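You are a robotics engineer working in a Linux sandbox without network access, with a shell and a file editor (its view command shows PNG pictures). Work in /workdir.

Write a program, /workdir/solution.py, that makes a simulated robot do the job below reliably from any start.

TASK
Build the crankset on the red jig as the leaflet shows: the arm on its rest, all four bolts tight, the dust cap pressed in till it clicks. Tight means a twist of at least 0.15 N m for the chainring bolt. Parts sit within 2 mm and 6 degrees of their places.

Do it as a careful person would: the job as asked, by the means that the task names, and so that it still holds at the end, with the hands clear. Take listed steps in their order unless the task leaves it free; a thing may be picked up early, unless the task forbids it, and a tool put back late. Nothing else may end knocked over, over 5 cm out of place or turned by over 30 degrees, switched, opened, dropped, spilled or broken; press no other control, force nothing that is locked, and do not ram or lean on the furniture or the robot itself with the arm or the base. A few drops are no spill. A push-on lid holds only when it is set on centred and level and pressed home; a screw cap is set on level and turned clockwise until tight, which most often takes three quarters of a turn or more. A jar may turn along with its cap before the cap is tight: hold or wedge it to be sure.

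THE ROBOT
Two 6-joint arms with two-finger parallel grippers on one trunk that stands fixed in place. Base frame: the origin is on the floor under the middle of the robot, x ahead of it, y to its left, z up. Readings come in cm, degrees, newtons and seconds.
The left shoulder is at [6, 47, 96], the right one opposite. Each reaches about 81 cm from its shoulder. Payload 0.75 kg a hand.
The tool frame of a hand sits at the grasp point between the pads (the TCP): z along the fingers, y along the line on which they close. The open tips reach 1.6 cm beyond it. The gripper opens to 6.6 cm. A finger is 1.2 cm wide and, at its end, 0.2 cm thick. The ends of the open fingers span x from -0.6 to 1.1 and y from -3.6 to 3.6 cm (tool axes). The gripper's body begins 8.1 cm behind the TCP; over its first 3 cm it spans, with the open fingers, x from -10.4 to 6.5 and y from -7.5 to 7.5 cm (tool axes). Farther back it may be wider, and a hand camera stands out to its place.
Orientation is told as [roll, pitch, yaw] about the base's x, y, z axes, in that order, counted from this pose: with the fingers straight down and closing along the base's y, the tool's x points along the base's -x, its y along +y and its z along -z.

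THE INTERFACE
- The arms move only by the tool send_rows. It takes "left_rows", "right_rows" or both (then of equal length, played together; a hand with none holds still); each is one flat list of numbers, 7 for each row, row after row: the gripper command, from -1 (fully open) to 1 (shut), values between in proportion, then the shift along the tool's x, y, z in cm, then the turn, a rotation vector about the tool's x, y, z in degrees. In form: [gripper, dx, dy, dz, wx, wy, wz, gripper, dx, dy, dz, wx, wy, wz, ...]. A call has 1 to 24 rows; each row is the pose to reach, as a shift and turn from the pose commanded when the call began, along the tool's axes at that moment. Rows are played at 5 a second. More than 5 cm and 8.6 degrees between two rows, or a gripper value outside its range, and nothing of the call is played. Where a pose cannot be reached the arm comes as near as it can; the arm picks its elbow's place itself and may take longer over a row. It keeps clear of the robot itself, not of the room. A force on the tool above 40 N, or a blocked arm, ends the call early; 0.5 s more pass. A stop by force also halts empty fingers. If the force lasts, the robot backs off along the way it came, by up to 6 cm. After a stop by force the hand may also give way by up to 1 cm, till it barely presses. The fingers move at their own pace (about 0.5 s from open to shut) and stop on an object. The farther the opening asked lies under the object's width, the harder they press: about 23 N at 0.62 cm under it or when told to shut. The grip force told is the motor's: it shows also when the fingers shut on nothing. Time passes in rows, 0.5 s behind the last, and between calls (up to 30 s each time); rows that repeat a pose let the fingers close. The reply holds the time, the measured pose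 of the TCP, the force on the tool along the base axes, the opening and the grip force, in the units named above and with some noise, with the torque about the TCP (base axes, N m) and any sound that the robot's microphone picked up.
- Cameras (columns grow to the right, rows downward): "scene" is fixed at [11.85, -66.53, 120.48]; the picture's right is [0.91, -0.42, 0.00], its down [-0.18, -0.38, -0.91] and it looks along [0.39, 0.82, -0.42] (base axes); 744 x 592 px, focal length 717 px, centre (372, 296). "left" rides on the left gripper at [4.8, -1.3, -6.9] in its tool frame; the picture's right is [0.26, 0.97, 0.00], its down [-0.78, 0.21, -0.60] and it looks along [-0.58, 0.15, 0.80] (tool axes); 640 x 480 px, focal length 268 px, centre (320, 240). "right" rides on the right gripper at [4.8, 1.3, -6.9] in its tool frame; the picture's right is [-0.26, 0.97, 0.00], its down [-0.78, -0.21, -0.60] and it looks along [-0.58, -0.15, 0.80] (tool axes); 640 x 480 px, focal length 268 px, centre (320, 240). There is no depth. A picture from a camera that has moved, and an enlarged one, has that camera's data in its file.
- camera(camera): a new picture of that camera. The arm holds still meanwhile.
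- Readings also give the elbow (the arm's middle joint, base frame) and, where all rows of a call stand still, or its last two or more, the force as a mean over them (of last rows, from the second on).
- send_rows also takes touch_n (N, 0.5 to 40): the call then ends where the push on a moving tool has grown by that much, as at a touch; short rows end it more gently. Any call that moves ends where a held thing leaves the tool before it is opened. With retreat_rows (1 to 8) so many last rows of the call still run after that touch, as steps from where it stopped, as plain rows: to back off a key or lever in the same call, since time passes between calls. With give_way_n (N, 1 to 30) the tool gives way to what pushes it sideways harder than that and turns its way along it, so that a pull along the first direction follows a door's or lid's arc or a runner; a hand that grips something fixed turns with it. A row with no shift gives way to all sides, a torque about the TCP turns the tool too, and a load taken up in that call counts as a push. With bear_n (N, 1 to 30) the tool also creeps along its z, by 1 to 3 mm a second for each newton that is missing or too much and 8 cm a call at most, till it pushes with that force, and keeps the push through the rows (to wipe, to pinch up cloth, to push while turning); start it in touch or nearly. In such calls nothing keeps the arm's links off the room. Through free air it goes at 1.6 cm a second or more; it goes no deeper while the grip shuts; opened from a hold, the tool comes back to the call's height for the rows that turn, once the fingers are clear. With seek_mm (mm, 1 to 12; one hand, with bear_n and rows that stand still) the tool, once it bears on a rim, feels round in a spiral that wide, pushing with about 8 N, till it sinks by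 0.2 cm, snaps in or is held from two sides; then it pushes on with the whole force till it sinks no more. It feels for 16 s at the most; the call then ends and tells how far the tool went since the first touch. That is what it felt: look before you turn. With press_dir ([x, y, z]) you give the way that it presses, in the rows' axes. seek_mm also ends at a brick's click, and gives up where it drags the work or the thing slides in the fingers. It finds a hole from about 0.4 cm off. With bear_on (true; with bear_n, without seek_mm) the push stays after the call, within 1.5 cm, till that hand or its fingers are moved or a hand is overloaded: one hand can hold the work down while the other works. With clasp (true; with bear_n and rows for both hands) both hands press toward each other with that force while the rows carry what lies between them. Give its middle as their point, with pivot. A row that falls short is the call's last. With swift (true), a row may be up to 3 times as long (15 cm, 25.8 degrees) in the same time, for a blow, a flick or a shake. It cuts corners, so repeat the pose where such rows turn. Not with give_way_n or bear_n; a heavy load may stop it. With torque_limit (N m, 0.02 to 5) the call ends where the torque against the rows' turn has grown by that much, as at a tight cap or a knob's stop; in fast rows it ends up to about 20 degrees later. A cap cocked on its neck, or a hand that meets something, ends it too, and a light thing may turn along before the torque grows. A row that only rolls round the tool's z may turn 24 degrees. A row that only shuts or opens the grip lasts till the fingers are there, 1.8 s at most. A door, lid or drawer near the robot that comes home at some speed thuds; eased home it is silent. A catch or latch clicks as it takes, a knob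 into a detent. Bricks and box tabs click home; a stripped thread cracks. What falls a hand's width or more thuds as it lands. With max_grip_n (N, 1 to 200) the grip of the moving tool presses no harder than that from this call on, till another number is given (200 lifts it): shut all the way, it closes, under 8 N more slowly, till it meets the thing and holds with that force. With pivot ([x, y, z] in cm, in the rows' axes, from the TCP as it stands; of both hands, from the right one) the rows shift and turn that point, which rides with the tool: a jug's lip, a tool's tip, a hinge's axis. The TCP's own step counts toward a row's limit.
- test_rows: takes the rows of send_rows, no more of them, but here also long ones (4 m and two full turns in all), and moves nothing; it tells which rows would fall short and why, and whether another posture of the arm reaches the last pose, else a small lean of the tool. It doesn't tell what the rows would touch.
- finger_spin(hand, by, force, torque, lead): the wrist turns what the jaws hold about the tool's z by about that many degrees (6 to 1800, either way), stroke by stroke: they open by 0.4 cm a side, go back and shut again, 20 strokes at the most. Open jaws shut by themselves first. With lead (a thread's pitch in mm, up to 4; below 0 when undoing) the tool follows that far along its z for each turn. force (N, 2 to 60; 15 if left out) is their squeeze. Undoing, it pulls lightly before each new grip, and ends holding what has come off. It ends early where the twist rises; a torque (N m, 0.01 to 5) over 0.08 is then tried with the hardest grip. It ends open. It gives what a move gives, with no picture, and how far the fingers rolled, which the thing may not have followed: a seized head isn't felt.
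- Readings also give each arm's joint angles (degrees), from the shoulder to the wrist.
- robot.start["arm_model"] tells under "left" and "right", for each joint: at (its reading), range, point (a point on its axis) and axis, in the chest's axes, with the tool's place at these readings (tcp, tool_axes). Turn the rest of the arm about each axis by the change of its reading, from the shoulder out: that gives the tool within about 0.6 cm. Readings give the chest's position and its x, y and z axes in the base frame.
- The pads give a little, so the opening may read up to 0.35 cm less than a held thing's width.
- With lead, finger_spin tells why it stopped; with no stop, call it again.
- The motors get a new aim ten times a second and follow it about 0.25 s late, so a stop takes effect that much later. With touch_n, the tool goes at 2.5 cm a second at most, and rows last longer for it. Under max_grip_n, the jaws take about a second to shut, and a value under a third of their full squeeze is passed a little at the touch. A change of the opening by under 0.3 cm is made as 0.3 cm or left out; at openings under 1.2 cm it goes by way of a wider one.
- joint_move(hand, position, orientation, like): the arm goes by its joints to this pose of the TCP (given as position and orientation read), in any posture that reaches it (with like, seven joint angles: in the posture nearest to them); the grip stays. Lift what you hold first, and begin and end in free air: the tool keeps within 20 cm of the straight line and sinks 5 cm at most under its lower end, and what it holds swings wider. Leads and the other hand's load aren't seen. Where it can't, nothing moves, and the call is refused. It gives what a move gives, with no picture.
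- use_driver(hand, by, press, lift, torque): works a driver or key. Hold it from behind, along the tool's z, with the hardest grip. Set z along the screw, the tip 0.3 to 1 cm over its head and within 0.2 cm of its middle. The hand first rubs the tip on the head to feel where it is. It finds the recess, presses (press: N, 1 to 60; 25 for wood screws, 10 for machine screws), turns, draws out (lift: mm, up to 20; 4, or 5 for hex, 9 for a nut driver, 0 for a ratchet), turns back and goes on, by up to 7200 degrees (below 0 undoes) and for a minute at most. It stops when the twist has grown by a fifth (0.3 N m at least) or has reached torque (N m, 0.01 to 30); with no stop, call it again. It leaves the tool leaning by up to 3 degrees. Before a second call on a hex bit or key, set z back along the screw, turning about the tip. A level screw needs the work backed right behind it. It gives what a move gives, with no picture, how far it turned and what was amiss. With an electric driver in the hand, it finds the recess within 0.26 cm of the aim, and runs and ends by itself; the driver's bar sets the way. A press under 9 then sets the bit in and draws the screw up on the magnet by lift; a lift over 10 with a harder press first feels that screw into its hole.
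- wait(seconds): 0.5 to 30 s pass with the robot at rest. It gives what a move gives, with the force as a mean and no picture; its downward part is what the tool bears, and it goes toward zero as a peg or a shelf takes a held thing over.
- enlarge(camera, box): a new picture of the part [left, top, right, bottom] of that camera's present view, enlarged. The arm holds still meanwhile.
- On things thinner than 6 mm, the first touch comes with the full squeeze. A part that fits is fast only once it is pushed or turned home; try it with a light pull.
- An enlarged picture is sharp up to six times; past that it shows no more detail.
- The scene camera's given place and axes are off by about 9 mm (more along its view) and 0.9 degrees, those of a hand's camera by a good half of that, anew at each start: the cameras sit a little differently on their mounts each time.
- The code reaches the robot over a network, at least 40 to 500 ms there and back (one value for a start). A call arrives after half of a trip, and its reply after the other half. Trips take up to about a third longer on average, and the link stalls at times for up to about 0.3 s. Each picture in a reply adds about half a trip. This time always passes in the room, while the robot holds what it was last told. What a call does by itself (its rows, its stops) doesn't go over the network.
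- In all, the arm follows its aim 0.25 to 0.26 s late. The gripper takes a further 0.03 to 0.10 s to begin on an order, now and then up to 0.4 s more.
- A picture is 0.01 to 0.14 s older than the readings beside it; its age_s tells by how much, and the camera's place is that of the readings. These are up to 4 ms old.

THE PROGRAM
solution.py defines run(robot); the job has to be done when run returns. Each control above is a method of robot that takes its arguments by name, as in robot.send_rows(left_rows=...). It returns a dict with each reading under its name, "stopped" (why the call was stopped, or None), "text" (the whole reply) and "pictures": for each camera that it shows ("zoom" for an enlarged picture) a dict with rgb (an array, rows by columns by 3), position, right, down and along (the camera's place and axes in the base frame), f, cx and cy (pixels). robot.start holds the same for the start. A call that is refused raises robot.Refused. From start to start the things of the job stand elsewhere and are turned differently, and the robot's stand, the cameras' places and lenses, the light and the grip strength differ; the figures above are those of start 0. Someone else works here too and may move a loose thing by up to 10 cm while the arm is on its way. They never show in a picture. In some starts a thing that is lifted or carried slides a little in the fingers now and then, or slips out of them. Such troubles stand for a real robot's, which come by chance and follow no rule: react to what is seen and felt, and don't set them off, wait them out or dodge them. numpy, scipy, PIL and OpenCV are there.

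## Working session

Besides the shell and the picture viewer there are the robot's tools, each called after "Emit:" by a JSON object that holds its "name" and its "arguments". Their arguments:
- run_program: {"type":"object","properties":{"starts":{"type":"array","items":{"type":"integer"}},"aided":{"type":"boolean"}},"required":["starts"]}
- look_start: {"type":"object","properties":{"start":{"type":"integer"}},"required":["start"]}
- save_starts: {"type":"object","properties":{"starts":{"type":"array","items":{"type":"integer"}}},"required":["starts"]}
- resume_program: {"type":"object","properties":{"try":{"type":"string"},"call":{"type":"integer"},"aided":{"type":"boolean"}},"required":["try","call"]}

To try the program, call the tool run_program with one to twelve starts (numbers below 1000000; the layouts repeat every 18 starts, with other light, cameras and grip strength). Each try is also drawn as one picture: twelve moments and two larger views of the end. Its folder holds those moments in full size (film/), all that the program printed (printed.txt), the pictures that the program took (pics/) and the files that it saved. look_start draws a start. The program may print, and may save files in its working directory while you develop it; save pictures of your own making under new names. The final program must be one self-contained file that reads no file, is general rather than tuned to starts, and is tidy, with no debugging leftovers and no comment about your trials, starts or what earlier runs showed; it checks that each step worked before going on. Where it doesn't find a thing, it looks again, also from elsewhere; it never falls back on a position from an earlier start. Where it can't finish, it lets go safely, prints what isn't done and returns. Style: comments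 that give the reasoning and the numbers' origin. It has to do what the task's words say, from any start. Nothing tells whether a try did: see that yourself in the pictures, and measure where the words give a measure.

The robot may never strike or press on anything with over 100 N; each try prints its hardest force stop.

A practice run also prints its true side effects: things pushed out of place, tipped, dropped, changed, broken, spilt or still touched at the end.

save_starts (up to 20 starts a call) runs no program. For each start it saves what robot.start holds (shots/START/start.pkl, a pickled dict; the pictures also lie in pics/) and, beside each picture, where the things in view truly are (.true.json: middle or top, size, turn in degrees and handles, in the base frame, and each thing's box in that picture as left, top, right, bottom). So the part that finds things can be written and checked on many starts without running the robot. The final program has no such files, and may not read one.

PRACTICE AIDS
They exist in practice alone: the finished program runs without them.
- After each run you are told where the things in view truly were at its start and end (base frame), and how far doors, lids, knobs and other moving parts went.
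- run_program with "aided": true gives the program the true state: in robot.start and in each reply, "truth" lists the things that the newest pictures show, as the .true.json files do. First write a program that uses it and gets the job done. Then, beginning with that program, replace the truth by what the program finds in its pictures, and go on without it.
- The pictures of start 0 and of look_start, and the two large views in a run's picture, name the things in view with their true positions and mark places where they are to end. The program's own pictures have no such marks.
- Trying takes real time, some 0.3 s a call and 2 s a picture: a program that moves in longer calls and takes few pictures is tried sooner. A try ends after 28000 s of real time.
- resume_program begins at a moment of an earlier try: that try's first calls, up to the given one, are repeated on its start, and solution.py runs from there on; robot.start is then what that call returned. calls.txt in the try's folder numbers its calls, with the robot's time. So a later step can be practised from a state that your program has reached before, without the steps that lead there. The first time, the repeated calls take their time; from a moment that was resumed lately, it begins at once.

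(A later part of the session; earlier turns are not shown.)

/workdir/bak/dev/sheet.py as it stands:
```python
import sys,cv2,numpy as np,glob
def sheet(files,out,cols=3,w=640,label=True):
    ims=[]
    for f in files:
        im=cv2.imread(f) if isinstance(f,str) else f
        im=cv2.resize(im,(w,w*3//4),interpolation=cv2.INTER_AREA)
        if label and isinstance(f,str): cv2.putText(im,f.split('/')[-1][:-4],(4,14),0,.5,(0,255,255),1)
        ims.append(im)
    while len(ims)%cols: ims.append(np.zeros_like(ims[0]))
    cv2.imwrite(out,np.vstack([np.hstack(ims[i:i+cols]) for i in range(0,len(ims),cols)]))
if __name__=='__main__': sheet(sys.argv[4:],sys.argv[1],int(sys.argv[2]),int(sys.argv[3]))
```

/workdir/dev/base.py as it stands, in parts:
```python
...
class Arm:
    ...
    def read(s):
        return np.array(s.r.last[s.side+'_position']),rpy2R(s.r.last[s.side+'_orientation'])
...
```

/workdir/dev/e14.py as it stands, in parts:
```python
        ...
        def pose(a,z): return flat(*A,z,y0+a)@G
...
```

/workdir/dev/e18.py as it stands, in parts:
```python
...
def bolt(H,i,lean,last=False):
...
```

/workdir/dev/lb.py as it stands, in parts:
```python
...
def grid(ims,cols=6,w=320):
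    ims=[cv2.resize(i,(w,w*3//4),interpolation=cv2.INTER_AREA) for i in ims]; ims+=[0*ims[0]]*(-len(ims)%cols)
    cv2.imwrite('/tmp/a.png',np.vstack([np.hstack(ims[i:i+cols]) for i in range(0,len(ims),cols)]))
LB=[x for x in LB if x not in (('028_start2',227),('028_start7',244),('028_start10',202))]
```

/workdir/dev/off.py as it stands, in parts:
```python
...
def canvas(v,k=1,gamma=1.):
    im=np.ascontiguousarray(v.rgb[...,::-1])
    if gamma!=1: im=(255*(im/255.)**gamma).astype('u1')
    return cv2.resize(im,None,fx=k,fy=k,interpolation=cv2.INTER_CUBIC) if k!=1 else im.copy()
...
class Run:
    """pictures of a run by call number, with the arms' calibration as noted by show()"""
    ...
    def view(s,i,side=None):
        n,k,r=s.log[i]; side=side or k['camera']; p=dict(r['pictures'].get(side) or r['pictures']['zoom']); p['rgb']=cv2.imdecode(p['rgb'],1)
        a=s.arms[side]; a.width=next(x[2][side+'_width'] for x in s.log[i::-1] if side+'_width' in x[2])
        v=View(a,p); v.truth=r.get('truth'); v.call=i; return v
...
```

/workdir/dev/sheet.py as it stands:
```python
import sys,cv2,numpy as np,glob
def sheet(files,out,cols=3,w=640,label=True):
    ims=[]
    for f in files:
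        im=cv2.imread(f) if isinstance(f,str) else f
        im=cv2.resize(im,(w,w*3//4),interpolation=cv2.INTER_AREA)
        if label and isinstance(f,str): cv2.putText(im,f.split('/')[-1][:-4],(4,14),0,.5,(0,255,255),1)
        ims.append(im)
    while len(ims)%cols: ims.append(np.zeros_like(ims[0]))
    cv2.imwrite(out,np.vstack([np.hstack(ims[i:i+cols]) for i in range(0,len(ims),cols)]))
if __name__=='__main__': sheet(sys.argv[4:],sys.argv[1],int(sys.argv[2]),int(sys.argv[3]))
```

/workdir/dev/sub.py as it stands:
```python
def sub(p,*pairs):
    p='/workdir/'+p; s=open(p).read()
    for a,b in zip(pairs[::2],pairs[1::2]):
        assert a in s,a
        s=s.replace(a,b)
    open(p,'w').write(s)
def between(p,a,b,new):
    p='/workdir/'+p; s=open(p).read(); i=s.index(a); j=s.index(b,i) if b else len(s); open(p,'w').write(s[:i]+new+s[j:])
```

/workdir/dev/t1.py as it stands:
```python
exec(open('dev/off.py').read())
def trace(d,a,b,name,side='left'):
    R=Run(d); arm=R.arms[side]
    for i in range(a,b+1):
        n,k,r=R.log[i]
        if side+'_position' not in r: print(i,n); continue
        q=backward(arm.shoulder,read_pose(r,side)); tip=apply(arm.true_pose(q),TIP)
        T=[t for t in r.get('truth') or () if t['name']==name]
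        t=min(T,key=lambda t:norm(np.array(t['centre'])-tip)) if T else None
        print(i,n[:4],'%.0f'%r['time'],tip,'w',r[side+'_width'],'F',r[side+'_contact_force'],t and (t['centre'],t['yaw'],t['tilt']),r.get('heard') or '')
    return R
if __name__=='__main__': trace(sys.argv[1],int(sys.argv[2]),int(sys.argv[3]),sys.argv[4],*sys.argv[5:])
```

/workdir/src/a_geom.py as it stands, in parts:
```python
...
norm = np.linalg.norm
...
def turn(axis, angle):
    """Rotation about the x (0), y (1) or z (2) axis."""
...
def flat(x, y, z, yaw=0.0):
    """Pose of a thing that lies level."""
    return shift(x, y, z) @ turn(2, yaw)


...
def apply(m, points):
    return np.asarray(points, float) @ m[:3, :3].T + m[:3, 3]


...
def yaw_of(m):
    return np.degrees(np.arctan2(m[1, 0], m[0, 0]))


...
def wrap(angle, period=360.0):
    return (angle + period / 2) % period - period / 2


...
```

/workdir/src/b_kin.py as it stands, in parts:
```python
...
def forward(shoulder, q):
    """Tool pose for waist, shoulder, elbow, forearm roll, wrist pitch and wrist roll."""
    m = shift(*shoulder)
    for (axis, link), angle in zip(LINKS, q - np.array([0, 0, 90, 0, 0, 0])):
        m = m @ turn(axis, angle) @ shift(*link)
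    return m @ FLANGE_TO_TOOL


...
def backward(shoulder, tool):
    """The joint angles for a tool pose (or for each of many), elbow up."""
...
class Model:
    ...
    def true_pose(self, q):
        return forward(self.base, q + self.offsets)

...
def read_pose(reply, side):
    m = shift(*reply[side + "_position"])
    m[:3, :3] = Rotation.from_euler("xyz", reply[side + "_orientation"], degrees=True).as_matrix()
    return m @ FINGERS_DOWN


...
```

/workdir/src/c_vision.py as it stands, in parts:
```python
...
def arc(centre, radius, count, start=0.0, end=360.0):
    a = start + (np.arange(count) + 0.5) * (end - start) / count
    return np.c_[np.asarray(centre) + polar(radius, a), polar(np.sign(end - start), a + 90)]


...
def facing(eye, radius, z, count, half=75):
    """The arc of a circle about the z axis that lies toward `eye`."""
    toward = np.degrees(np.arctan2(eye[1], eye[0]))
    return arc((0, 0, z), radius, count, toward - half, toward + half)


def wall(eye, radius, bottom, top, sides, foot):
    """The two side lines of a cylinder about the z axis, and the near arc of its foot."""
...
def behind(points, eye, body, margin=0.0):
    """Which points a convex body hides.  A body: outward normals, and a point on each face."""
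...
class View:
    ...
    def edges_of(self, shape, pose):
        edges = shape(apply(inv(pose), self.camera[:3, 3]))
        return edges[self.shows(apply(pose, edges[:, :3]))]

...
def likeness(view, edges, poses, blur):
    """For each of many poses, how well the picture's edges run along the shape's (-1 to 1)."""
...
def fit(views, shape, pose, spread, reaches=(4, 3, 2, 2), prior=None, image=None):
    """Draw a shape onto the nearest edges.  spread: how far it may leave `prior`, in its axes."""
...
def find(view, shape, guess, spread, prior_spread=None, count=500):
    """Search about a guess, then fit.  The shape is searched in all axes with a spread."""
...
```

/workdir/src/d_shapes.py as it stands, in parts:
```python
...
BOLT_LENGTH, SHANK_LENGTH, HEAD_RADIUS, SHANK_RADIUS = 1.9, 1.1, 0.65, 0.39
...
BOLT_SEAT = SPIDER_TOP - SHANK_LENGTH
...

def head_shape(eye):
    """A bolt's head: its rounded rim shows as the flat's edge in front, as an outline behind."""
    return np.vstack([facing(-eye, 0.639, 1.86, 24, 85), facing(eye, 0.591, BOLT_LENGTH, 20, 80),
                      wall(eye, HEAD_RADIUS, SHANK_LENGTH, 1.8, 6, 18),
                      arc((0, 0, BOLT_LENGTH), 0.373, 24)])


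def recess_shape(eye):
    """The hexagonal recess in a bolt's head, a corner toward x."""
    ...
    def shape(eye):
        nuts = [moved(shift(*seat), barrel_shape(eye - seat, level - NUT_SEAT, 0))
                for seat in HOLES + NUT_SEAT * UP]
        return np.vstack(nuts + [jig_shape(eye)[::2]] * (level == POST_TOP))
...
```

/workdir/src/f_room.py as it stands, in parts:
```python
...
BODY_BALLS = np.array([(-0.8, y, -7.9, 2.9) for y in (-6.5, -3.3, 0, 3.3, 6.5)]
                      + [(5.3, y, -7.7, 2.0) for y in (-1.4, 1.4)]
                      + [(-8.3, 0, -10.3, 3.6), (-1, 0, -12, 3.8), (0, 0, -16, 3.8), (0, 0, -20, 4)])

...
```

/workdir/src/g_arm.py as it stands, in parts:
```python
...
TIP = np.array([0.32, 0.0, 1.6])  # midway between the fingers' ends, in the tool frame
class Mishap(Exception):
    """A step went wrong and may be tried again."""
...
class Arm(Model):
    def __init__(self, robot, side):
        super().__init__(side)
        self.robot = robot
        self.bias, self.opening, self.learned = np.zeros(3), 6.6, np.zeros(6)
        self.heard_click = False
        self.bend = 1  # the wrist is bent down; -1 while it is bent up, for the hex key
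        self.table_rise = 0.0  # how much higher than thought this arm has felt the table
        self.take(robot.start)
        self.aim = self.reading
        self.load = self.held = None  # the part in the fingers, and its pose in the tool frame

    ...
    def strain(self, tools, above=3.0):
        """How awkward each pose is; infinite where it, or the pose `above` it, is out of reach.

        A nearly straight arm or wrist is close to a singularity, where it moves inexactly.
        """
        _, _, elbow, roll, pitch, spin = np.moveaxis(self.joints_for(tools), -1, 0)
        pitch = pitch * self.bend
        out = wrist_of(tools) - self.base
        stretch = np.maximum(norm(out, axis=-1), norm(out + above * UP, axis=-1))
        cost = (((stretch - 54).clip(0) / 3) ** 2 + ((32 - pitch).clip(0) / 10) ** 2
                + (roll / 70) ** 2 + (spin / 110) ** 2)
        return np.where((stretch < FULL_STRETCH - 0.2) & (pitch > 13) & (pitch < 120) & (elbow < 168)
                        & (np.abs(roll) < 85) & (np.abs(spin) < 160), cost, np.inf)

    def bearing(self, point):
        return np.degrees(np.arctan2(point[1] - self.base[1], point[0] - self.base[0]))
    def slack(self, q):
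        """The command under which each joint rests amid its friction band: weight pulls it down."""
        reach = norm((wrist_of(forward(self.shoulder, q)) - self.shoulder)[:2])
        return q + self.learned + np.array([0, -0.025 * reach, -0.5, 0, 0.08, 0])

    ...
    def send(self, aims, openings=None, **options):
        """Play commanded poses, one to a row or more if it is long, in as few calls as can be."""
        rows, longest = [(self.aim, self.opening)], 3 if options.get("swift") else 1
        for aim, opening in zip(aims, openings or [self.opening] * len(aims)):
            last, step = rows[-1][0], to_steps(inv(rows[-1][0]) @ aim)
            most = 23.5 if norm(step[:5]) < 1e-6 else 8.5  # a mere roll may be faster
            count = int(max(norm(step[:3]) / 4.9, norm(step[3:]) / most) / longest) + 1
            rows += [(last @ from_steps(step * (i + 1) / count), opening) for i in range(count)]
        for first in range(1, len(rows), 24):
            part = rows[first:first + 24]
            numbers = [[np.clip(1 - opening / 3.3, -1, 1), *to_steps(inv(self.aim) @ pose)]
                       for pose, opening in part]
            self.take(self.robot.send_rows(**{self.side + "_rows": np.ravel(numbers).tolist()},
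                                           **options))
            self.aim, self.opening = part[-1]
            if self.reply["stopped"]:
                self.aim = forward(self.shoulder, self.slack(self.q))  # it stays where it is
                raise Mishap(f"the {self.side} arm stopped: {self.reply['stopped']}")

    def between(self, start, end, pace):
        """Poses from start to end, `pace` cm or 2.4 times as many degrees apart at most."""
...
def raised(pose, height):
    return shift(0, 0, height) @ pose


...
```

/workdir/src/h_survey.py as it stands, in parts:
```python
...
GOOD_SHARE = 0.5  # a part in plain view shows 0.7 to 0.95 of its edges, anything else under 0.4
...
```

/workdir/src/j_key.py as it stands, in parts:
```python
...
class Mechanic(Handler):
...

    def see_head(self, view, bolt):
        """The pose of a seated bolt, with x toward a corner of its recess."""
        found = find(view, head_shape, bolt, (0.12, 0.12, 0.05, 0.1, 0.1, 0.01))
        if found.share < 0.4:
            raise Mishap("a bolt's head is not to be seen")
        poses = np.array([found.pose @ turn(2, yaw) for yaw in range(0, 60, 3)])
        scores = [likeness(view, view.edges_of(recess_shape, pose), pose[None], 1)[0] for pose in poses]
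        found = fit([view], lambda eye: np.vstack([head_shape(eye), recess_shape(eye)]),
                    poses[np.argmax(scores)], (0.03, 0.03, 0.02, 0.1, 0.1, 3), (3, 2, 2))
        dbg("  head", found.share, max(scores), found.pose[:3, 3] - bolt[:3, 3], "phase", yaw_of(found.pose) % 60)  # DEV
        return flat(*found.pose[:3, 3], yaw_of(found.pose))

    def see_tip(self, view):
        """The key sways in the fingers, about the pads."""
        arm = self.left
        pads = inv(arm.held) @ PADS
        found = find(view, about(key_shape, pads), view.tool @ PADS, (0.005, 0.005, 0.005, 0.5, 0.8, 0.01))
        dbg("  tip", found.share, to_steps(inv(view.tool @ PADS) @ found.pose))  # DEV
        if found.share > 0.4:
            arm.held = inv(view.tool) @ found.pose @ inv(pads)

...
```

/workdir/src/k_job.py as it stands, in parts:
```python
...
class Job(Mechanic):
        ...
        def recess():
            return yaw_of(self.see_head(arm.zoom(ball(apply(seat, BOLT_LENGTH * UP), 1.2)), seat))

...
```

```bash
cd /workdir && cat > dev/t3.py <<'EOF'
exec(open('dev/off.py').read())
def tr(d,a,b,xy):
    R=Run(d); arm=R.arms['left']
    for i in range(a,b+1):
        n,k,r=R.log[i]
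        if 'left_position' not in r: continue
        q=backward(arm.shoulder,read_pose(r,'left')); tool=arm.true_pose(q); tip=apply(tool,TIP)
        o=[]
        for name in ('chainring bolt','sleeve nut','crank'):
            T=[t for t in r.get('truth') or () if t['name']==name and (name=='crank' or norm(np.array(t['centre'][:2])-xy)<1)]
            o+=['%s y%d t%d z%.1f'%(name[-4:],t['yaw'],t['tilt'],t['foot_top_z'][0]) for t in T]
        print(i,'%.0f'%r['time'],tip-(*xy,74),'hd %.0f'%yaw_of(tool),'w',r['left_width'],*o)
tr(sys.argv[1],int(sys.argv[2]),int(sys.argv[3]),np.array([float(sys.argv[4]),float(sys.argv[5])]))
EOF
python3 dev/t3.py 033_start51 486 532 61.7 25.05 | cut -c1-130 | head -3;  python3 dev/t3.py 033_start51 486 532 61.7 17.7 | cut -c1-130
```

```text
487 1023 [-0.08 -0.04  6.8 ] hd -165 w 2.02 bolt y-45 t0 z79.4  nut y-150 t0 z78.0 rank y-90 t0 z79.3
488 1029 [ 0.07 -0.08  6.86] hd -165 w 2.01 bolt y113 t0 z79.3  nut y148 t0 z78.0 rank y-90 t0 z79.3
489 1035 [ 0.2  -0.06  6.81] hd -165 w 1.98 bolt y-87 t2 z79.5  nut y120 t2 z78.2 rank y-90 t2 z79.1
487 1023 [-0.08  7.31  6.8 ] hd -165 w 2.02 bolt y-86 t0 z78.6  nut y-31 t0 z78.0 rank y-90 t0 z79.3
488 1029 [0.07 7.27 6.86] hd -165 w 2.01 bolt y-86 t0 z78.6  nut y-31 t0 z78.0 rank y-90 t0 z79.3
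489 1035 [0.2  7.29 6.81] hd -165 w 1.98 bolt y-86 t2 z78.8  nut y-32 t2 z78.2 rank y-90 t2 z79.1
490 1041 [0.13 7.24 6.74] hd -165 w 2.02 bolt y-86 t2 z78.8  nut y-32 t2 z78.2 rank y-91 t2 z79.1
491 1046 [0.15 7.27 6.59] hd -165 w 2.01 bolt y-86 t2 z78.8  nut y-31 t2 z78.2 rank y-90 t2 z79.1
492 1052 [0.04 7.19 6.66] hd -165 w 2.04 bolt y-86 t2 z78.8  nut y-32 t2 z78.2 rank y-91 t2 z79.1
493 1058 [0.19 7.33 6.47] hd -165 w 2.01 bolt y-86 t2 z78.8  nut y-32 t2 z78.2 rank y-91 t2 z79.1
494 1063 [0.13 7.3  6.4 ] hd -165 w 1.99 bolt y-86 t2 z78.8  nut y-31 t2 z78.2 rank y-90 t2 z79.1
495 1069 [0.21 7.33 6.47] hd -165 w 2.06 bolt y-86 t2 z78.8  nut y-32 t2 z78.2 rank y-91 t2 z79.1
496 1075 [0.25 7.37 6.28] hd -165 w 2.02 bolt y-86 t2 z78.8  nut y-32 t2 z78.2 rank y-91 t2 z79.1
497 1080 [0.12 7.29 6.27] hd -165 w 2.04 bolt y-86 t1 z78.8  nut y-32 t1 z78.2 rank y-90 t1 z79.1
498 1083 [0.11 7.33 6.29] hd -166 w 2.04 bolt y-85 t2 z78.8  nut y-31 t2 z78.2 rank y-90 t2 z79.1
499 1084 [0.17 7.4  6.3 ] hd -165 w 1.22 bolt y-85 t1 z78.8  nut y-31 t1 z78.2 rank y-90 t1 z79.2
501 1087 [0.07 7.32 6.12] hd 155 w 1.22 bolt y-85 t0 z78.7  nut y-31 t0 z78.0 rank y-90 t0 z79.2
503 1090 [0.12 7.39 6.06] hd 155 w 2.01 bolt y-85 t0 z78.6  nut y-31 t0 z78.0 rank y-90 t0 z79.2
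504 1092 [0.21 7.35 6.25] hd -165 w 2.01 bolt y-85 t0 z78.6  nut y-31 t0 z78.0 rank y-90 t0 z79.2
505 1096 [0.15 7.34 6.28] hd -165 w 1.99 bolt y-85 t2 z78.8  nut y-32 t2 z78.2 rank y-90 t2 z79.1
506 1097 [0.19 7.37 6.29] hd -165 w 1.19 bolt y-85 t2 z78.8  nut y-32 t2 z78.2 rank y-90 t2 z79.1
508 1100 [0.1  7.31 6.27] hd 155 w 1.17 bolt y-85 t1 z78.8  nut y-32 t2 z78.2 rank y-90 t1 z79.1
510 1102 [-0.09  7.06  6.29] hd 154 w 1.96 bolt y-85 t2 z78.8  nut y-32 t2 z78.2 rank y-90 t2 z79.1
511 1104 [0.18 7.2  9.31] hd 154 w 1.96 bolt y-85 t2 z78.8  nut y-32 t2 z78.2 rank y-90 t2 z79.1
512 1105 [0.22 7.22 9.39] hd 154 w 1.96 bolt y-85 t2 z78.8  nut y-32 t2 z78.2 rank y-90 t2 z79.1
513 1107 [0.23 7.22 9.41] hd 154 w 1.96 bolt y-85 t2 z78.8  nut y-32 t2 z78.2 rank y-90 t2 z79.1
514 1108 [0.23 7.21 9.43] hd 154 w 1.96 bolt y-85 t2 z78.8  nut y-32 t2 z78.2 rank y-90 t2 z79.1
515 1110 [-5.81  0.93 17.05] hd 151 w 6.55 bolt y-85 t2 z78.8  nut y-32 t2 z78.2 rank y-90 t2 z79.1
517 1113 [0.12 7.49 9.7 ] hd 159 w 2.04 bolt y-85 t2 z78.8  nut y-32 t2 z78.2 rank y-90 t2 z79.1
519 1116 [-0.02  7.37  6.73] hd -165 w 2.04 bolt y-85 t2 z78.8  nut y-32 t2 z78.2 rank y-90 t2 z79.1
520 1122 [0.09 7.04 6.82] hd -166 w 1.99 bolt y-85 t2 z78.9  nut y-32 t2 z78.2 rank y-91 t2 z79.2
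521 1128 [0.04 6.99 6.75] hd -166 w 1.99 bolt y-86 t2 z78.9  nut y-32 t2 z78.2 rank y-91 t2 z79.1
522 1133 [0.12 7.12 6.84] hd -166 w 1.99 bolt y-86 t2 z78.9  nut y-32 t2 z78.2 rank y-91 t2 z79.1
523 1139 [0.01 7.09 6.7 ] hd -166 w 1.99 bolt y-86 t2 z78.9  nut y-32 t2 z78.2 rank y-91 t2 z79.1
524 1145 [0.14 7.12 6.61] hd -166 w 1.99 bolt y-86 t2 z78.9  nut y-32 t2 z78.2 rank y-91 t2 z79.1
525 1150 [0.2  7.09 6.51] hd -166 w 1.99 bolt y-85 t2 z78.9  nut y-32 t2 z78.2 rank y-91 t2 z79.2
526 1156 [-0.    7.18  6.45] hd -166 w 2.01 bolt y-85 t2 z78.8  nut y-32 t2 z78.2 rank y-91 t2 z79.1
527 1162 [0.29 7.26 6.32] hd -166 w 1.99 bolt y-85 t2 z78.8  nut y-32 t2 z78.2 rank y-91 t2 z79.1
528 1167 [0.13 7.16 6.32] hd -166 w 1.98 bolt y-85 t2 z78.8  nut y-32 t2 z78.2 rank y-91 t2 z79.1
529 1173 [0.21 7.17 6.3 ] hd -166 w 1.96 bolt y-84 t2 z78.8  nut y-32 t2 z78.2 rank y-91 t2 z79.1
530 1176 [0.15 7.25 6.32] hd -166 w 1.98 bolt y-84 t2 z78.8  nut y-32 t2 z78.2 rank y-91 t2 z79.1
531 1177 [0.17 7.33 6.33] hd -165 w 1.22 bolt y-84 t2 z78.8  nut y-32 t2 z78.2 rank y-91 t2 z79.1
```

```bash
cd /workdir && cat > dev/t4.py <<'EOF'
exec(open('dev/off.py').read())
R=Run('033_start51'); ims=[]
for c in (431,433,500,507,509,586):
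    v=R.view(c,'left'); ims.append(canvas(v,1,.8)); cv2.putText(ims[-1],str(c),(5,25),0,.8,(255,255,0),2)
cv2.imwrite('/tmp/a.png',cv2.resize(np.vstack([np.hstack(ims[:3]),np.hstack(ims[3:])]),None,fx=.7,fy=.7,interpolation=cv2.INTER_AREA))
EOF
rm -f /tmp/a.png; python3 dev/t4.py; sed -n '/== 20 running/,$p' runs/033_start51/dbg.txt | grep -E "head|wring|strokes" | cut -c1-150;  grep -E "head|wring|strokes" runs/033_start48/dbg.txt | cut -c1-150
```

```text
[621 1400 85m]   strokes (np.float64(2.8259406050708176), np.int64(15), np.int64(160), np.int64(90))
[623 1403 85m]   head 0.847 [ 0.07 -0.    0.83  0.01  0.04 -0.  ]
[637 1467 89m]   head 0.667 0.445 [ 0.01 -0.01  0.11] phase 23.128
[639 1470 90m]   head 0.628 0.492 [0.02 0.05 0.05] phase 42.656
[639 1470 90m]   wring False 1.05 31.4 0.037 -39.975 [(133.0, 2, 78.7), (-151.0, 1, 78.0)]
[644 1480 91m]   head 0.628 0.355 [-0.01  0.01  0.07] phase 23.791
[646 1483 91m]   head 0.659 0.461 [-0.02  0.04  0.  ] phase 45.394
[646 1483 91m]   wring False 1.06 31.9 0.022 -39.906 [(-46.0, 2, 78.6), (-152.0, 2, 78.0)]
[651 1493 92m]   head 0.573 0.356 [0.02 0.02 0.04] phase 33.759
[653 1496 92m]   head 0.691 0.503 [-0.01  0.03  0.01] phase 9.769
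[653 1496 92m]   wring False 1.2 31.8 -0.143 -38.998 [(-81.0, 2, 78.6), (-152.0, 2, 78.0)]
[658 1506 93m]   head 0.644 0.479 [ 0.01 -0.01  0.05] phase 10.519
[660 1508 93m]   head 0.627 0.431 [0.04 0.03 0.01] phase 59.015
[660 1508 93m]   wring True 1.14 32.3 -0.141 -38.625 [(-92.0, 2, 78.6), (-153.0, 2, 78.0)]
[666 1519 93m]   head 0.745 [ 0.07 -0.1   0.18  0.02  0.04 -0.  ]
[699 1584 96m]   strokes (np.float64(1.5112508340140558), np.int64(0), np.int64(280), np.int64(130))
[701 1586 96m]   head 0.99 [ 0.1   0.11  0.88  0.   -0.    0.  ]
[714 1649 100m]   head 0.706 0.462 [-0.05  0.06  0.08] phase 1.175
[716 1652 100m]   head 0.781 0.612 [0.   0.05 0.1 ] phase 20.304
[46 89 2m]   strokes (np.float64(11.103947923601261), np.int64(25), np.int64(50), np.int64(30))
[440 906 26m]   strokes (np.float64(5.490077121188561), np.int64(10), np.int64(60), np.int64(10))
[442 909 26m]   head 0.908 [ 0.03 -0.07  0.85  0.03 -0.04  0.  ]
[457 980 35m]   head 0.761 0.517 [ 0.02 -0.08  0.13] phase 52.653
[459 983 36m]   head 0.692 0.5 [-0.05  0.03  0.11] phase 31.969
[459 983 36m]   wring False 1.06 27.4 -0.005 -40.028 [(63.0, 0, 78.7), (-92.0, 0, 78.0)]
[464 994 37m]   head 0.786 0.515 [ 0.08 -0.06  0.06] phase 41.034
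[466 997 37m]   head 0.723 0.42 [0.01 0.   0.07] phase 36.382
[466 997 37m]   wring True 1.06 28.4 -0.112 -39.243 [(-54.0, 0, 78.6), (-92.0, 0, 78.0)]
[472 1007 37m]   head 0.939 [-0.04  0.02  0.15  0.02 -0.04  0.  ]
[503 1073 40m]   strokes (np.float64(1.6948628441058289), np.int64(5), np.int64(350), np.int64(200))
[505 1075 40m]   head 0.857 [-0.03 -0.    0.84 -0.02  0.01  0.  ]
[517 1133 43m]   head 0.773 0.537 [ 0.05 -0.1   0.09] phase 1.094
[519 1136 43m]   head 0.748 0.474 [ 0.   -0.04  0.06] phase 49.36
[519 1136 43m]   wring True 1.09 28.0 0.091 -40.387 [(-40.0, 0, 78.6), (146.0, 0, 78.0)]
[525 1148 44m]   head 0.816 [-0.02  0.01  0.12 -0.02  0.02 -0.  ]
```

View /tmp/a.png

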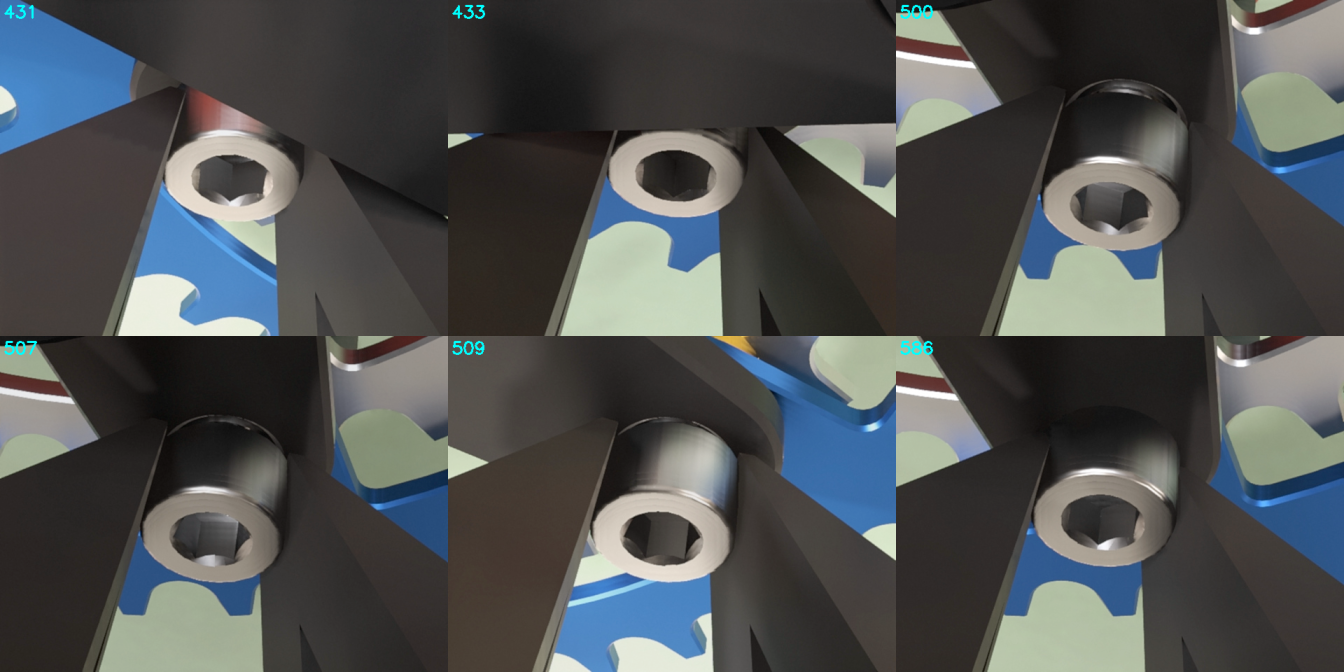

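```bash
cd /workdir && python3 dev/t1.py 033_start42 133 143 'sleeve nut' right | cut -c1-150; python3 - <<'EOF'
exec(open('/workdir/dev/off.py').read())
R=Run('033_start42')
for i in (139,140,141):
    r=R.log[i][2]; print(i,R.log[i][0],r.get('right_joint angles'),r.get('right_orientation'),r.get('right_ft_torque'))
print([ (t['name'],t['centre'],t['size']) for t in R.log[141][2]['truth'] if t['centre'][1]<-35 and 'spacer' not in t['name']])
EOF
ls runs/033_start42/film | head -20
```

```text
133 enlarge
134 send 211 [ 56.81 -46.64  75.04] w 0.87 F [3.3, 0.1, -1.9] ([56.4, -46.8, 75.0], 90.0, 16) 
135 send 212 [ 56.81 -46.64  75.05] w 2.17 F [2.7, -1.2, -2.3] ([56.4, -46.8, 74.8], 90.0, 0) 
136 send 214 [ 56.74 -46.69  77.97] w 2.17 F [14.3, -5.4, -7.4] ([56.4, -46.8, 74.8], 90.0, 0) 
137 send 220 [ 56.87 -47.21  77.83] w 2.17 F [2.1, 0.4, 3.6] ([56.4, -46.8, 74.8], 90.0, 0) 
138 enlarge
139 send 222 [ 57.57 -46.85  76.74] w 2.17 F [-3.4, -0.1, 25.0] ([56.4, -46.8, 74.8], 90.0, 0) 
140 send 223 [ 57.76 -46.99  76.65] w 2.17 F [-11.9, -0.7, 28.4] ([56.4, -46.8, 74.8], 90.0, 0) 
141 send 225 [ 57.53 -46.97  76.67] w 2.17 F [-4.7, -0.6, 3.5] ([56.4, -46.8, 74.8], 90.0, 0) 
142 send 226 [ 57.55 -46.98  76.69] w 2.17 F [-3.3, -0.6, 2.0] ([56.4, -46.8, 74.8], 90.0, 0) 
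143 join 227 [ 57.55 -46.98  76.7 ] w 2.17 F [-2.3, 0.1, 1.1] ([56.4, -46.8, 74.8], 90.0, 0) 
139 send_rows [0.3, 42.5, 0.0, 79.2, 0.5, 54.8, -36.9] [-1.7, -3.1, 36.9] [0.7, 1.85, -0.03]
140 send_rows [0.2, 42.8, 0.0, 78.7, 0.4, 54.8, -36.8] [-1.9, -3.1, 36.8] [0.84, 1.09, 0.05]
141 send_rows [0.2, 43.2, 0.0, 78.0, 0.6, 56.3, -36.6] [-1.1, -2.4, 36.4] [0.22, 0.08, -0.01]
[('sleeve nut', [56.4, -46.8, 74.8], [1.4, 1.6, 1.7]), ('sleeve nut', [35.2, -50.5, 74.8], [1.4, 1.6, 1.7])]
00_0s.png
01_20s.png
02_38s.png
03_59s.png
04_76s.png
05_95s.png
06_111s.png
07_135s.png
08_166s.png
09_206s.png
10_248s.png
11_291s.png
```

```bash
cd /workdir && rm -f /tmp/a.png && python3 dev/sheet.py /tmp/a.png 2 700 runs/033_start42/film/10_248s.png runs/033_start42/film/00_0s.png
```

```text
(no output)
```

View /tmp/a.png

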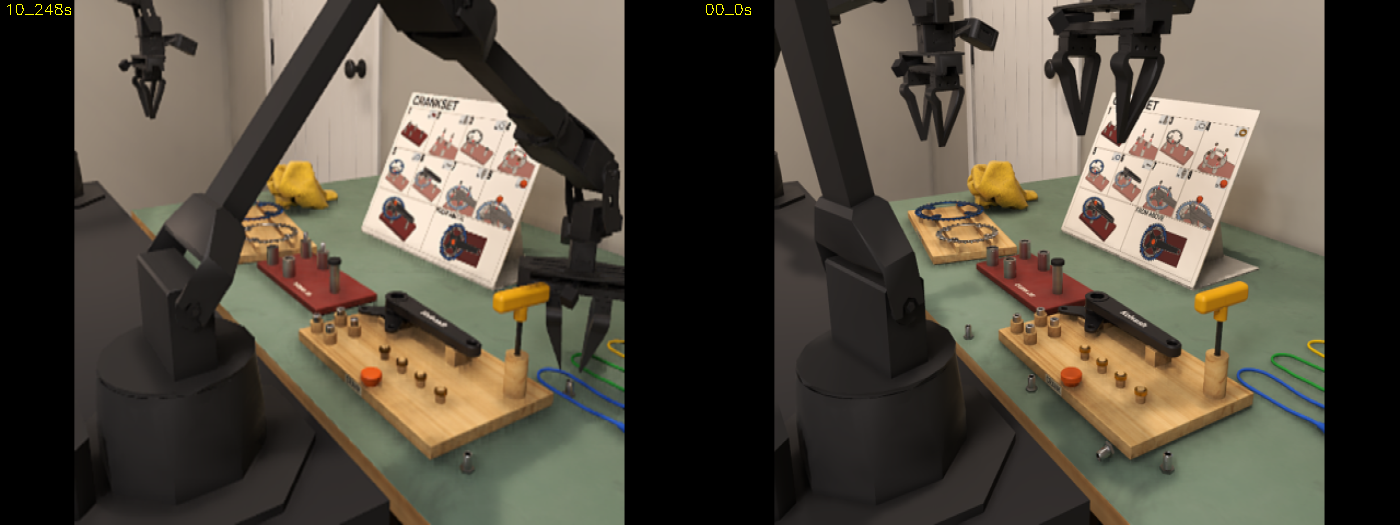

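```bash
cd /workdir && rm -f /tmp/a.png && python3 - <<'EOF'
import cv2,numpy as np,glob
a=cv2.imread('/workdir/runs/033_start42/film/10_248s.png'); print(a.shape)
h,w=a.shape[:2]
f=lambda im,x0,y0,x1,y1:(255*(cv2.resize(im[int(y0*h):int(y1*h),int(x0*w):int(x1*w)],(600,700),interpolation=cv2.INTER_CUBIC)/255.)**.55).astype('u1')
b=cv2.imread('/workdir/runs/033_start42/film/00_0s.png')
cv2.imwrite('/tmp/a.png',np.hstack([f(a,.65,.35,1,.8),f(b,.22,0,.55,.38)]))
exec(open('/workdir/dev/off.py').read())
R=Run('033_start42')
for n,k,r in R.log:
    for t in r.get('truth') or ():
        if 'key' in t['name']: K=t
print(K)
EOF
```

```text
(400, 640, 3)Traceback (most recent call last):
  File "<stdin>", line 12, in <module>
NameError: name 'K' is not defined. Did you mean: 'k'?
```

View /tmp/a.png

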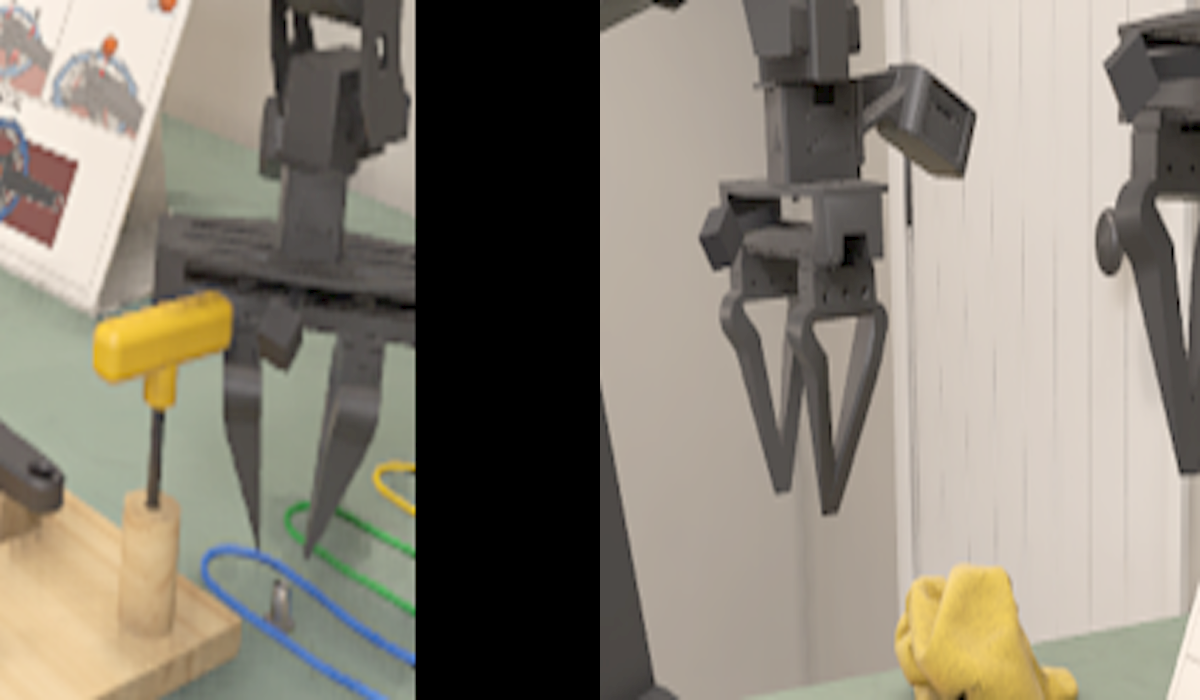

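```bash
cd /workdir && for d in runs/02[1-9]_* runs/033_*; do [ -f $d/dbg.txt ] || continue; n=$(grep -c "gripped" $d/dbg.txt); echo "$(basename $d) picks=$n $(awk '/gripped/{k++} /==/{s=$6" "$7" "$8} /MISHAP/{m=$0; sub(/.*MISHAP /,"",m); sub(/stopped: stopped in/,"",m); if (m ~ /left the tool|slipped|not where it was|not in the fingers/) printf "[#%d %s: %s] ", k, s, substr(m,5,42)}' $d/dbg.txt)"; done | cut -c1-330
```

```text
021_start1 picks=30 [#10 1  : spacer is not in the fingers] [#20   : left arm  row 3 (left hand): the held thin] [#20   : crank is not where it was] [#23 bolt 2 : left arm  row 10 (left hand): the held thi] [#23 bolt 2 : left arm  row 24 (left hand): the held thi] [#23 bolt 2 : left arm  row 22 (left hand): the held thi] 
021_start13 picks=24 [#17   : right arm  row 3 (right hand): the held th] 
021_start24 picks=3 
021_start29 picks=27 [#16 4  : spacer is not in the fingers] 
022_start1 picks=2 
022_start13 picks=2 
023_start1 picks=2 
023_start13 picks=2 
023_start5 picks=1 [#1 : bolt is not where it was] 
023_start7 picks=2 
024_start1 picks=24 [#24 4  : left arm  row 3 (left hand): the held thin] 
024_start13 picks=24 [#0 nut 1 : sleeve nut is not where it was] [#12 3  : spacer is not in the fingers] 
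024_start29 picks=26 
024_start5 picks=18 [#0 nut 1 : sleeve nut is not where it was] [#2 nut 2 : sleeve nut is not where it was] [#4 nut 3 : sleeve nut is not where it was] [#6 nut 4 : sleeve nut is not where it was] [#9 1  : spacer is not where it was] [#11 2  : spacer is not where it was] [#13 3  : spacer is not where it was] [#15 4  : spacer is n
025_start29 picks=0 
026_start29 picks=0 
027_start29 picks=0 
028_start10 picks=14 [#10 again  : bolt is not where it was] 
028_start2 picks=12 [#10 again  : bolt is not where it was] 
028_start6 picks=9 [#5 sleeve nut 3: sleeve nut is not in the fingers] [#6 sleeve nut 3: sleeve nut is not in the fingers] [#7 sleeve nut 3: sleeve nut is not in the fingers] [#8 sleeve nut 3: sleeve nut is not in the fingers] 
028_start7 picks=12 [#9 again  : bolt is not where it was] [#10 again  : bolt is not where it was] [#11 again  : bolt is not where it was] [#11 again  : bolt is not where it was] 
029_start38 picks=2 [#1 sleeve nut 2: sleeve nut is not where it was] 
029_start42 picks=4 
029_start46 picks=28 [#6 sleeve nut 4: sleeve nut is not where it was] [#15 spacer 4 : spacer is not in the fingers] 
029_start47 picks=25 
033_start38 picks=15 [#15 spacer 4 : right arm  row 3 (right hand): the held th] [#15 spacer 4 : spacer is not where it was] 
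033_start42 picks=5 
033_start48 picks=27 [#0 sleeve nut 1: sleeve nut is not where it was] [#18 large chainring : left arm  row 3 (left hand): the held thin] 
033_start51 picks=27 [#1 sleeve nut 2: sleeve nut is not where it was] [#8 small chainring : left arm  row 5 (left hand): the held thin] [#14 spacer 3 : spacer is not in the fingers] [#22 bolt 1 : place for the bolt is not where it was] 
```

```bash
cd /workdir && cp -r src bak/src_033 && cat > /tmp/ed.py <<'EOF'
exec(open('dev/sub.py').read())
sub('src/f_room.py','''                      + [(5.3, y, -7.7, 2.0) for y in (-1.4, 1.4)]
''','''                      + [(x, y, -9.9, 2.2) for x in (-2, 2) for y in (-6.2, -3.4, 3.4, 6.2)]
                      + [(5.3, y, -7.7, 2.0) for y in (-1.4, 1.4)]
''')
sub('src/g_arm.py','''        self.heard_click = False
        self.bend''','''        self.heard_click = False
        self.bumps = []  # poses in which the hand has met something that is not in the model
        self.bend''',
'''                + (roll / 70) ** 2 + (spin / 110) ** 2)
''','''                + (roll / 70) ** 2 + (spin / 110) ** 2)
        for bump in self.bumps:  # within 4 cm and 30 degrees of it
            cost = cost + 4 * ((norm((tools - bump)[..., :3, 3], axis=-1) < 4)
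                               & ((tools * bump)[..., :3, :3].sum((-1, -2)) > 2.73))
''',
'''                self.aim = forward(self.shoulder, self.slack(self.q))  # it stays where it is
''','''                self.aim = forward(self.shoulder, self.slack(self.q))  # it stays where it is
                if "left the tool" not in self.reply["stopped"]:
                    self.bumps.append(self.tool)
''')
sub('src/d_shapes.py','''def head_shape(eye):
    """A bolt's head: its rounded rim shows as the flat's edge in front, as an outline behind."""
    return np.vstack([facing(-eye, 0.639, 1.86, 24, 85), facing(eye, 0.591, BOLT_LENGTH, 20, 80),
                      wall(eye, HEAD_RADIUS, SHANK_LENGTH, 1.8, 6, 18),
                      arc((0, 0, BOLT_LENGTH), 0.373, 24)])
''','''def crown_shape(eye):
    """A bolt's top: its rounded rim shows as the flat's edge in front, as an outline behind."""
    return np.vstack([facing(-eye, 0.639, 1.86, 24, 85), facing(eye, 0.591, BOLT_LENGTH, 20, 80),
                      arc((0, 0, BOLT_LENGTH), 0.373, 24)])


def head_shape(eye):
    return np.vstack([crown_shape(eye), wall(eye, HEAD_RADIUS, SHANK_LENGTH, 1.8, 6, 18)])
''')
between('src/j_key.py','    def see_head(self, view, bolt):','    def see_tip(self, view):','''    def see_head(self, view, bolt, heights=(0.0,)):
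        """The pose of a bolt about this high over `bolt`, with x toward a corner of its recess."""
        found = max((find(view, crown_shape, raised(bolt, z), (0.12, 0.12, 0.06, 0.1, 0.1, 0.01))
                     for z in heights), key=lambda f: f.share)
        if found.share < GOOD_SHARE:
            raise Mishap("a bolt's head is not to be seen")
        poses = np.array([found.pose @ turn(2, yaw) for yaw in range(0, 60, 3)])
        scores = [likeness(view, view.edges_of(recess_shape, pose), pose[None], 1)[0] for pose in poses]
        dbg("  crown", found.share)  # DEV
        found = fit([view], lambda eye: np.vstack([head_shape(eye), recess_shape(eye)]),
                    poses[np.argmax(scores)], (0.03, 0.03, 0.02, 0.1, 0.1, 3), (3, 2, 2))
        dbg("  head", found.share, max(scores), found.pose[:3, 3] - bolt[:3, 3], "phase", yaw_of(found.pose) % 60)  # DEV
        return flat(*found.pose[:3, 3], yaw_of(found.pose))

''')
EOF
python3 /tmp/ed.py && cat > dev/t5.py <<'EOF'
exec(open('dev/off.py').read())
L=[]
def dbg(*a): L.append(a)
for d in ('033_start51','033_start48'):
    R=Run(d); heads=[n for n in R.shows if n[1]=='head']
    for i,(n,k,r) in enumerate(R.log):
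        if n=='enlarge' and k['camera']=='left' and i>heads[0][2] and R.log[i-1][2].get('left_width',9)<1.3 and not any(s[2]==i for s in R.shows):
            h=[s for s in heads if s[2]<i][-1][7][0]; seat=flat(*h[:2,3],74+BOLT_SEAT)
            v=R.view(i,'left'); t=min([t for t in v.truth if t['name']=='chainring bolt'],key=lambda t:norm(np.array(t['centre'][:2])-seat[:2,3]))
            L.clear()
            try: p=Mechanic.see_head(None,v,seat,(0.0,0.25,0.5)); print(d[-2:],i,'%.2f %.2f'%(L[0][1],L[1][1]),L[1][3],'err %.0f'%wrap(yaw_of(p)-t['yaw']-30,60),t['foot_top_z'][0],end=' | ')
            except Mishap: print(d[-2:],i,'FAIL',end=' | ')
    print()
EOF
python3 dev/t5.py
```

```text
51 431 0.70 0.52 [-0.07 -0.01  0.27] err 0 78.7 | 51 433 0.64 0.49 [-0.13  0.11  0.26] err 2 78.7 | 51 460 0.72 0.66 [-0.01 -0.02  0.12] err 1 78.7 | 51 462 0.67 0.59 [0.01 0.03 0.09] err -0 78.7 | 51 500 0.74 0.64 [-0.1  -0.15  0.6 ] err -0 79.1 | 51 502 0.57 0.53 [-0.2   0.01  0.43] err -1 78.9 | 51 507 0.67 0.64 [-0.11 -0.21  0.63] err -0 79.1 | 51 509 0.61 0.58 [-0.18  0.01  0.59] err 0 79.0 | 51 532 0.66 0.56 [-0.05 -0.21  0.49] err 0 78.9 | 51 555 0.69 0.61 [-0.01 -0.07  0.39] err 0 78.9 | 51 557 0.63 0.51 [-0.06  0.01  0.45] err -0 78.9 | 51 586 0.67 0.65 [ 0.01 -0.17  0.37] err -0 78.9 | 51 588 0.69 0.52 [-0.19 -0.05  0.53] err 1 78.9 | 51 637 0.82 0.62 [-0.18 -0.13  0.32] err -2 78.7 | 51 639 0.69 0.62 [-0.19  0.06  0.25] err 1 78.7 | 51 644 0.74 0.54 [-0.25 -0.15  0.33] err -0 78.6 | 51 646 0.74 0.59 [-0.28  0.07  0.24] err -2 78.6 | 51 651 0.79 0.60 [-0.23 -0.14  0.32] err -1 78.6 | 51 653 0.75 0.70 [-0.06  0.03  0.06] err 0 78.6 | 51 658 0.75 0.60 [-0.22 -0.16  0.3 ] err 1 78.6 | 51 660 0.73 0.54 [-0.31  0.06  0.33] err 2 78.6 | 51 714 0.79 0.72 [-0.05  0.06  0.07] err -1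 78.7 | 51 716 0.80 0.75 [-0.06  0.01  0.23] err -2 78.7 | 
48 457 0.74 0.69 [-0.04 -0.11  0.2 ] err -0 78.7 | 48 459 0.84 0.67 [-0.16  0.06  0.23] err -2 78.7 | 48 464 0.84 0.79 [ 0.08 -0.06  0.07] err 0 78.6 | 48 466 0.86 0.68 [-0.09  0.03  0.17] err 0 78.6 | 48 517 0.85 0.72 [ 0.02 -0.14  0.14] err -0 78.6 | 48 519 0.86 0.76 [-0.04 -0.05  0.11] err -1 78.6 | 
```

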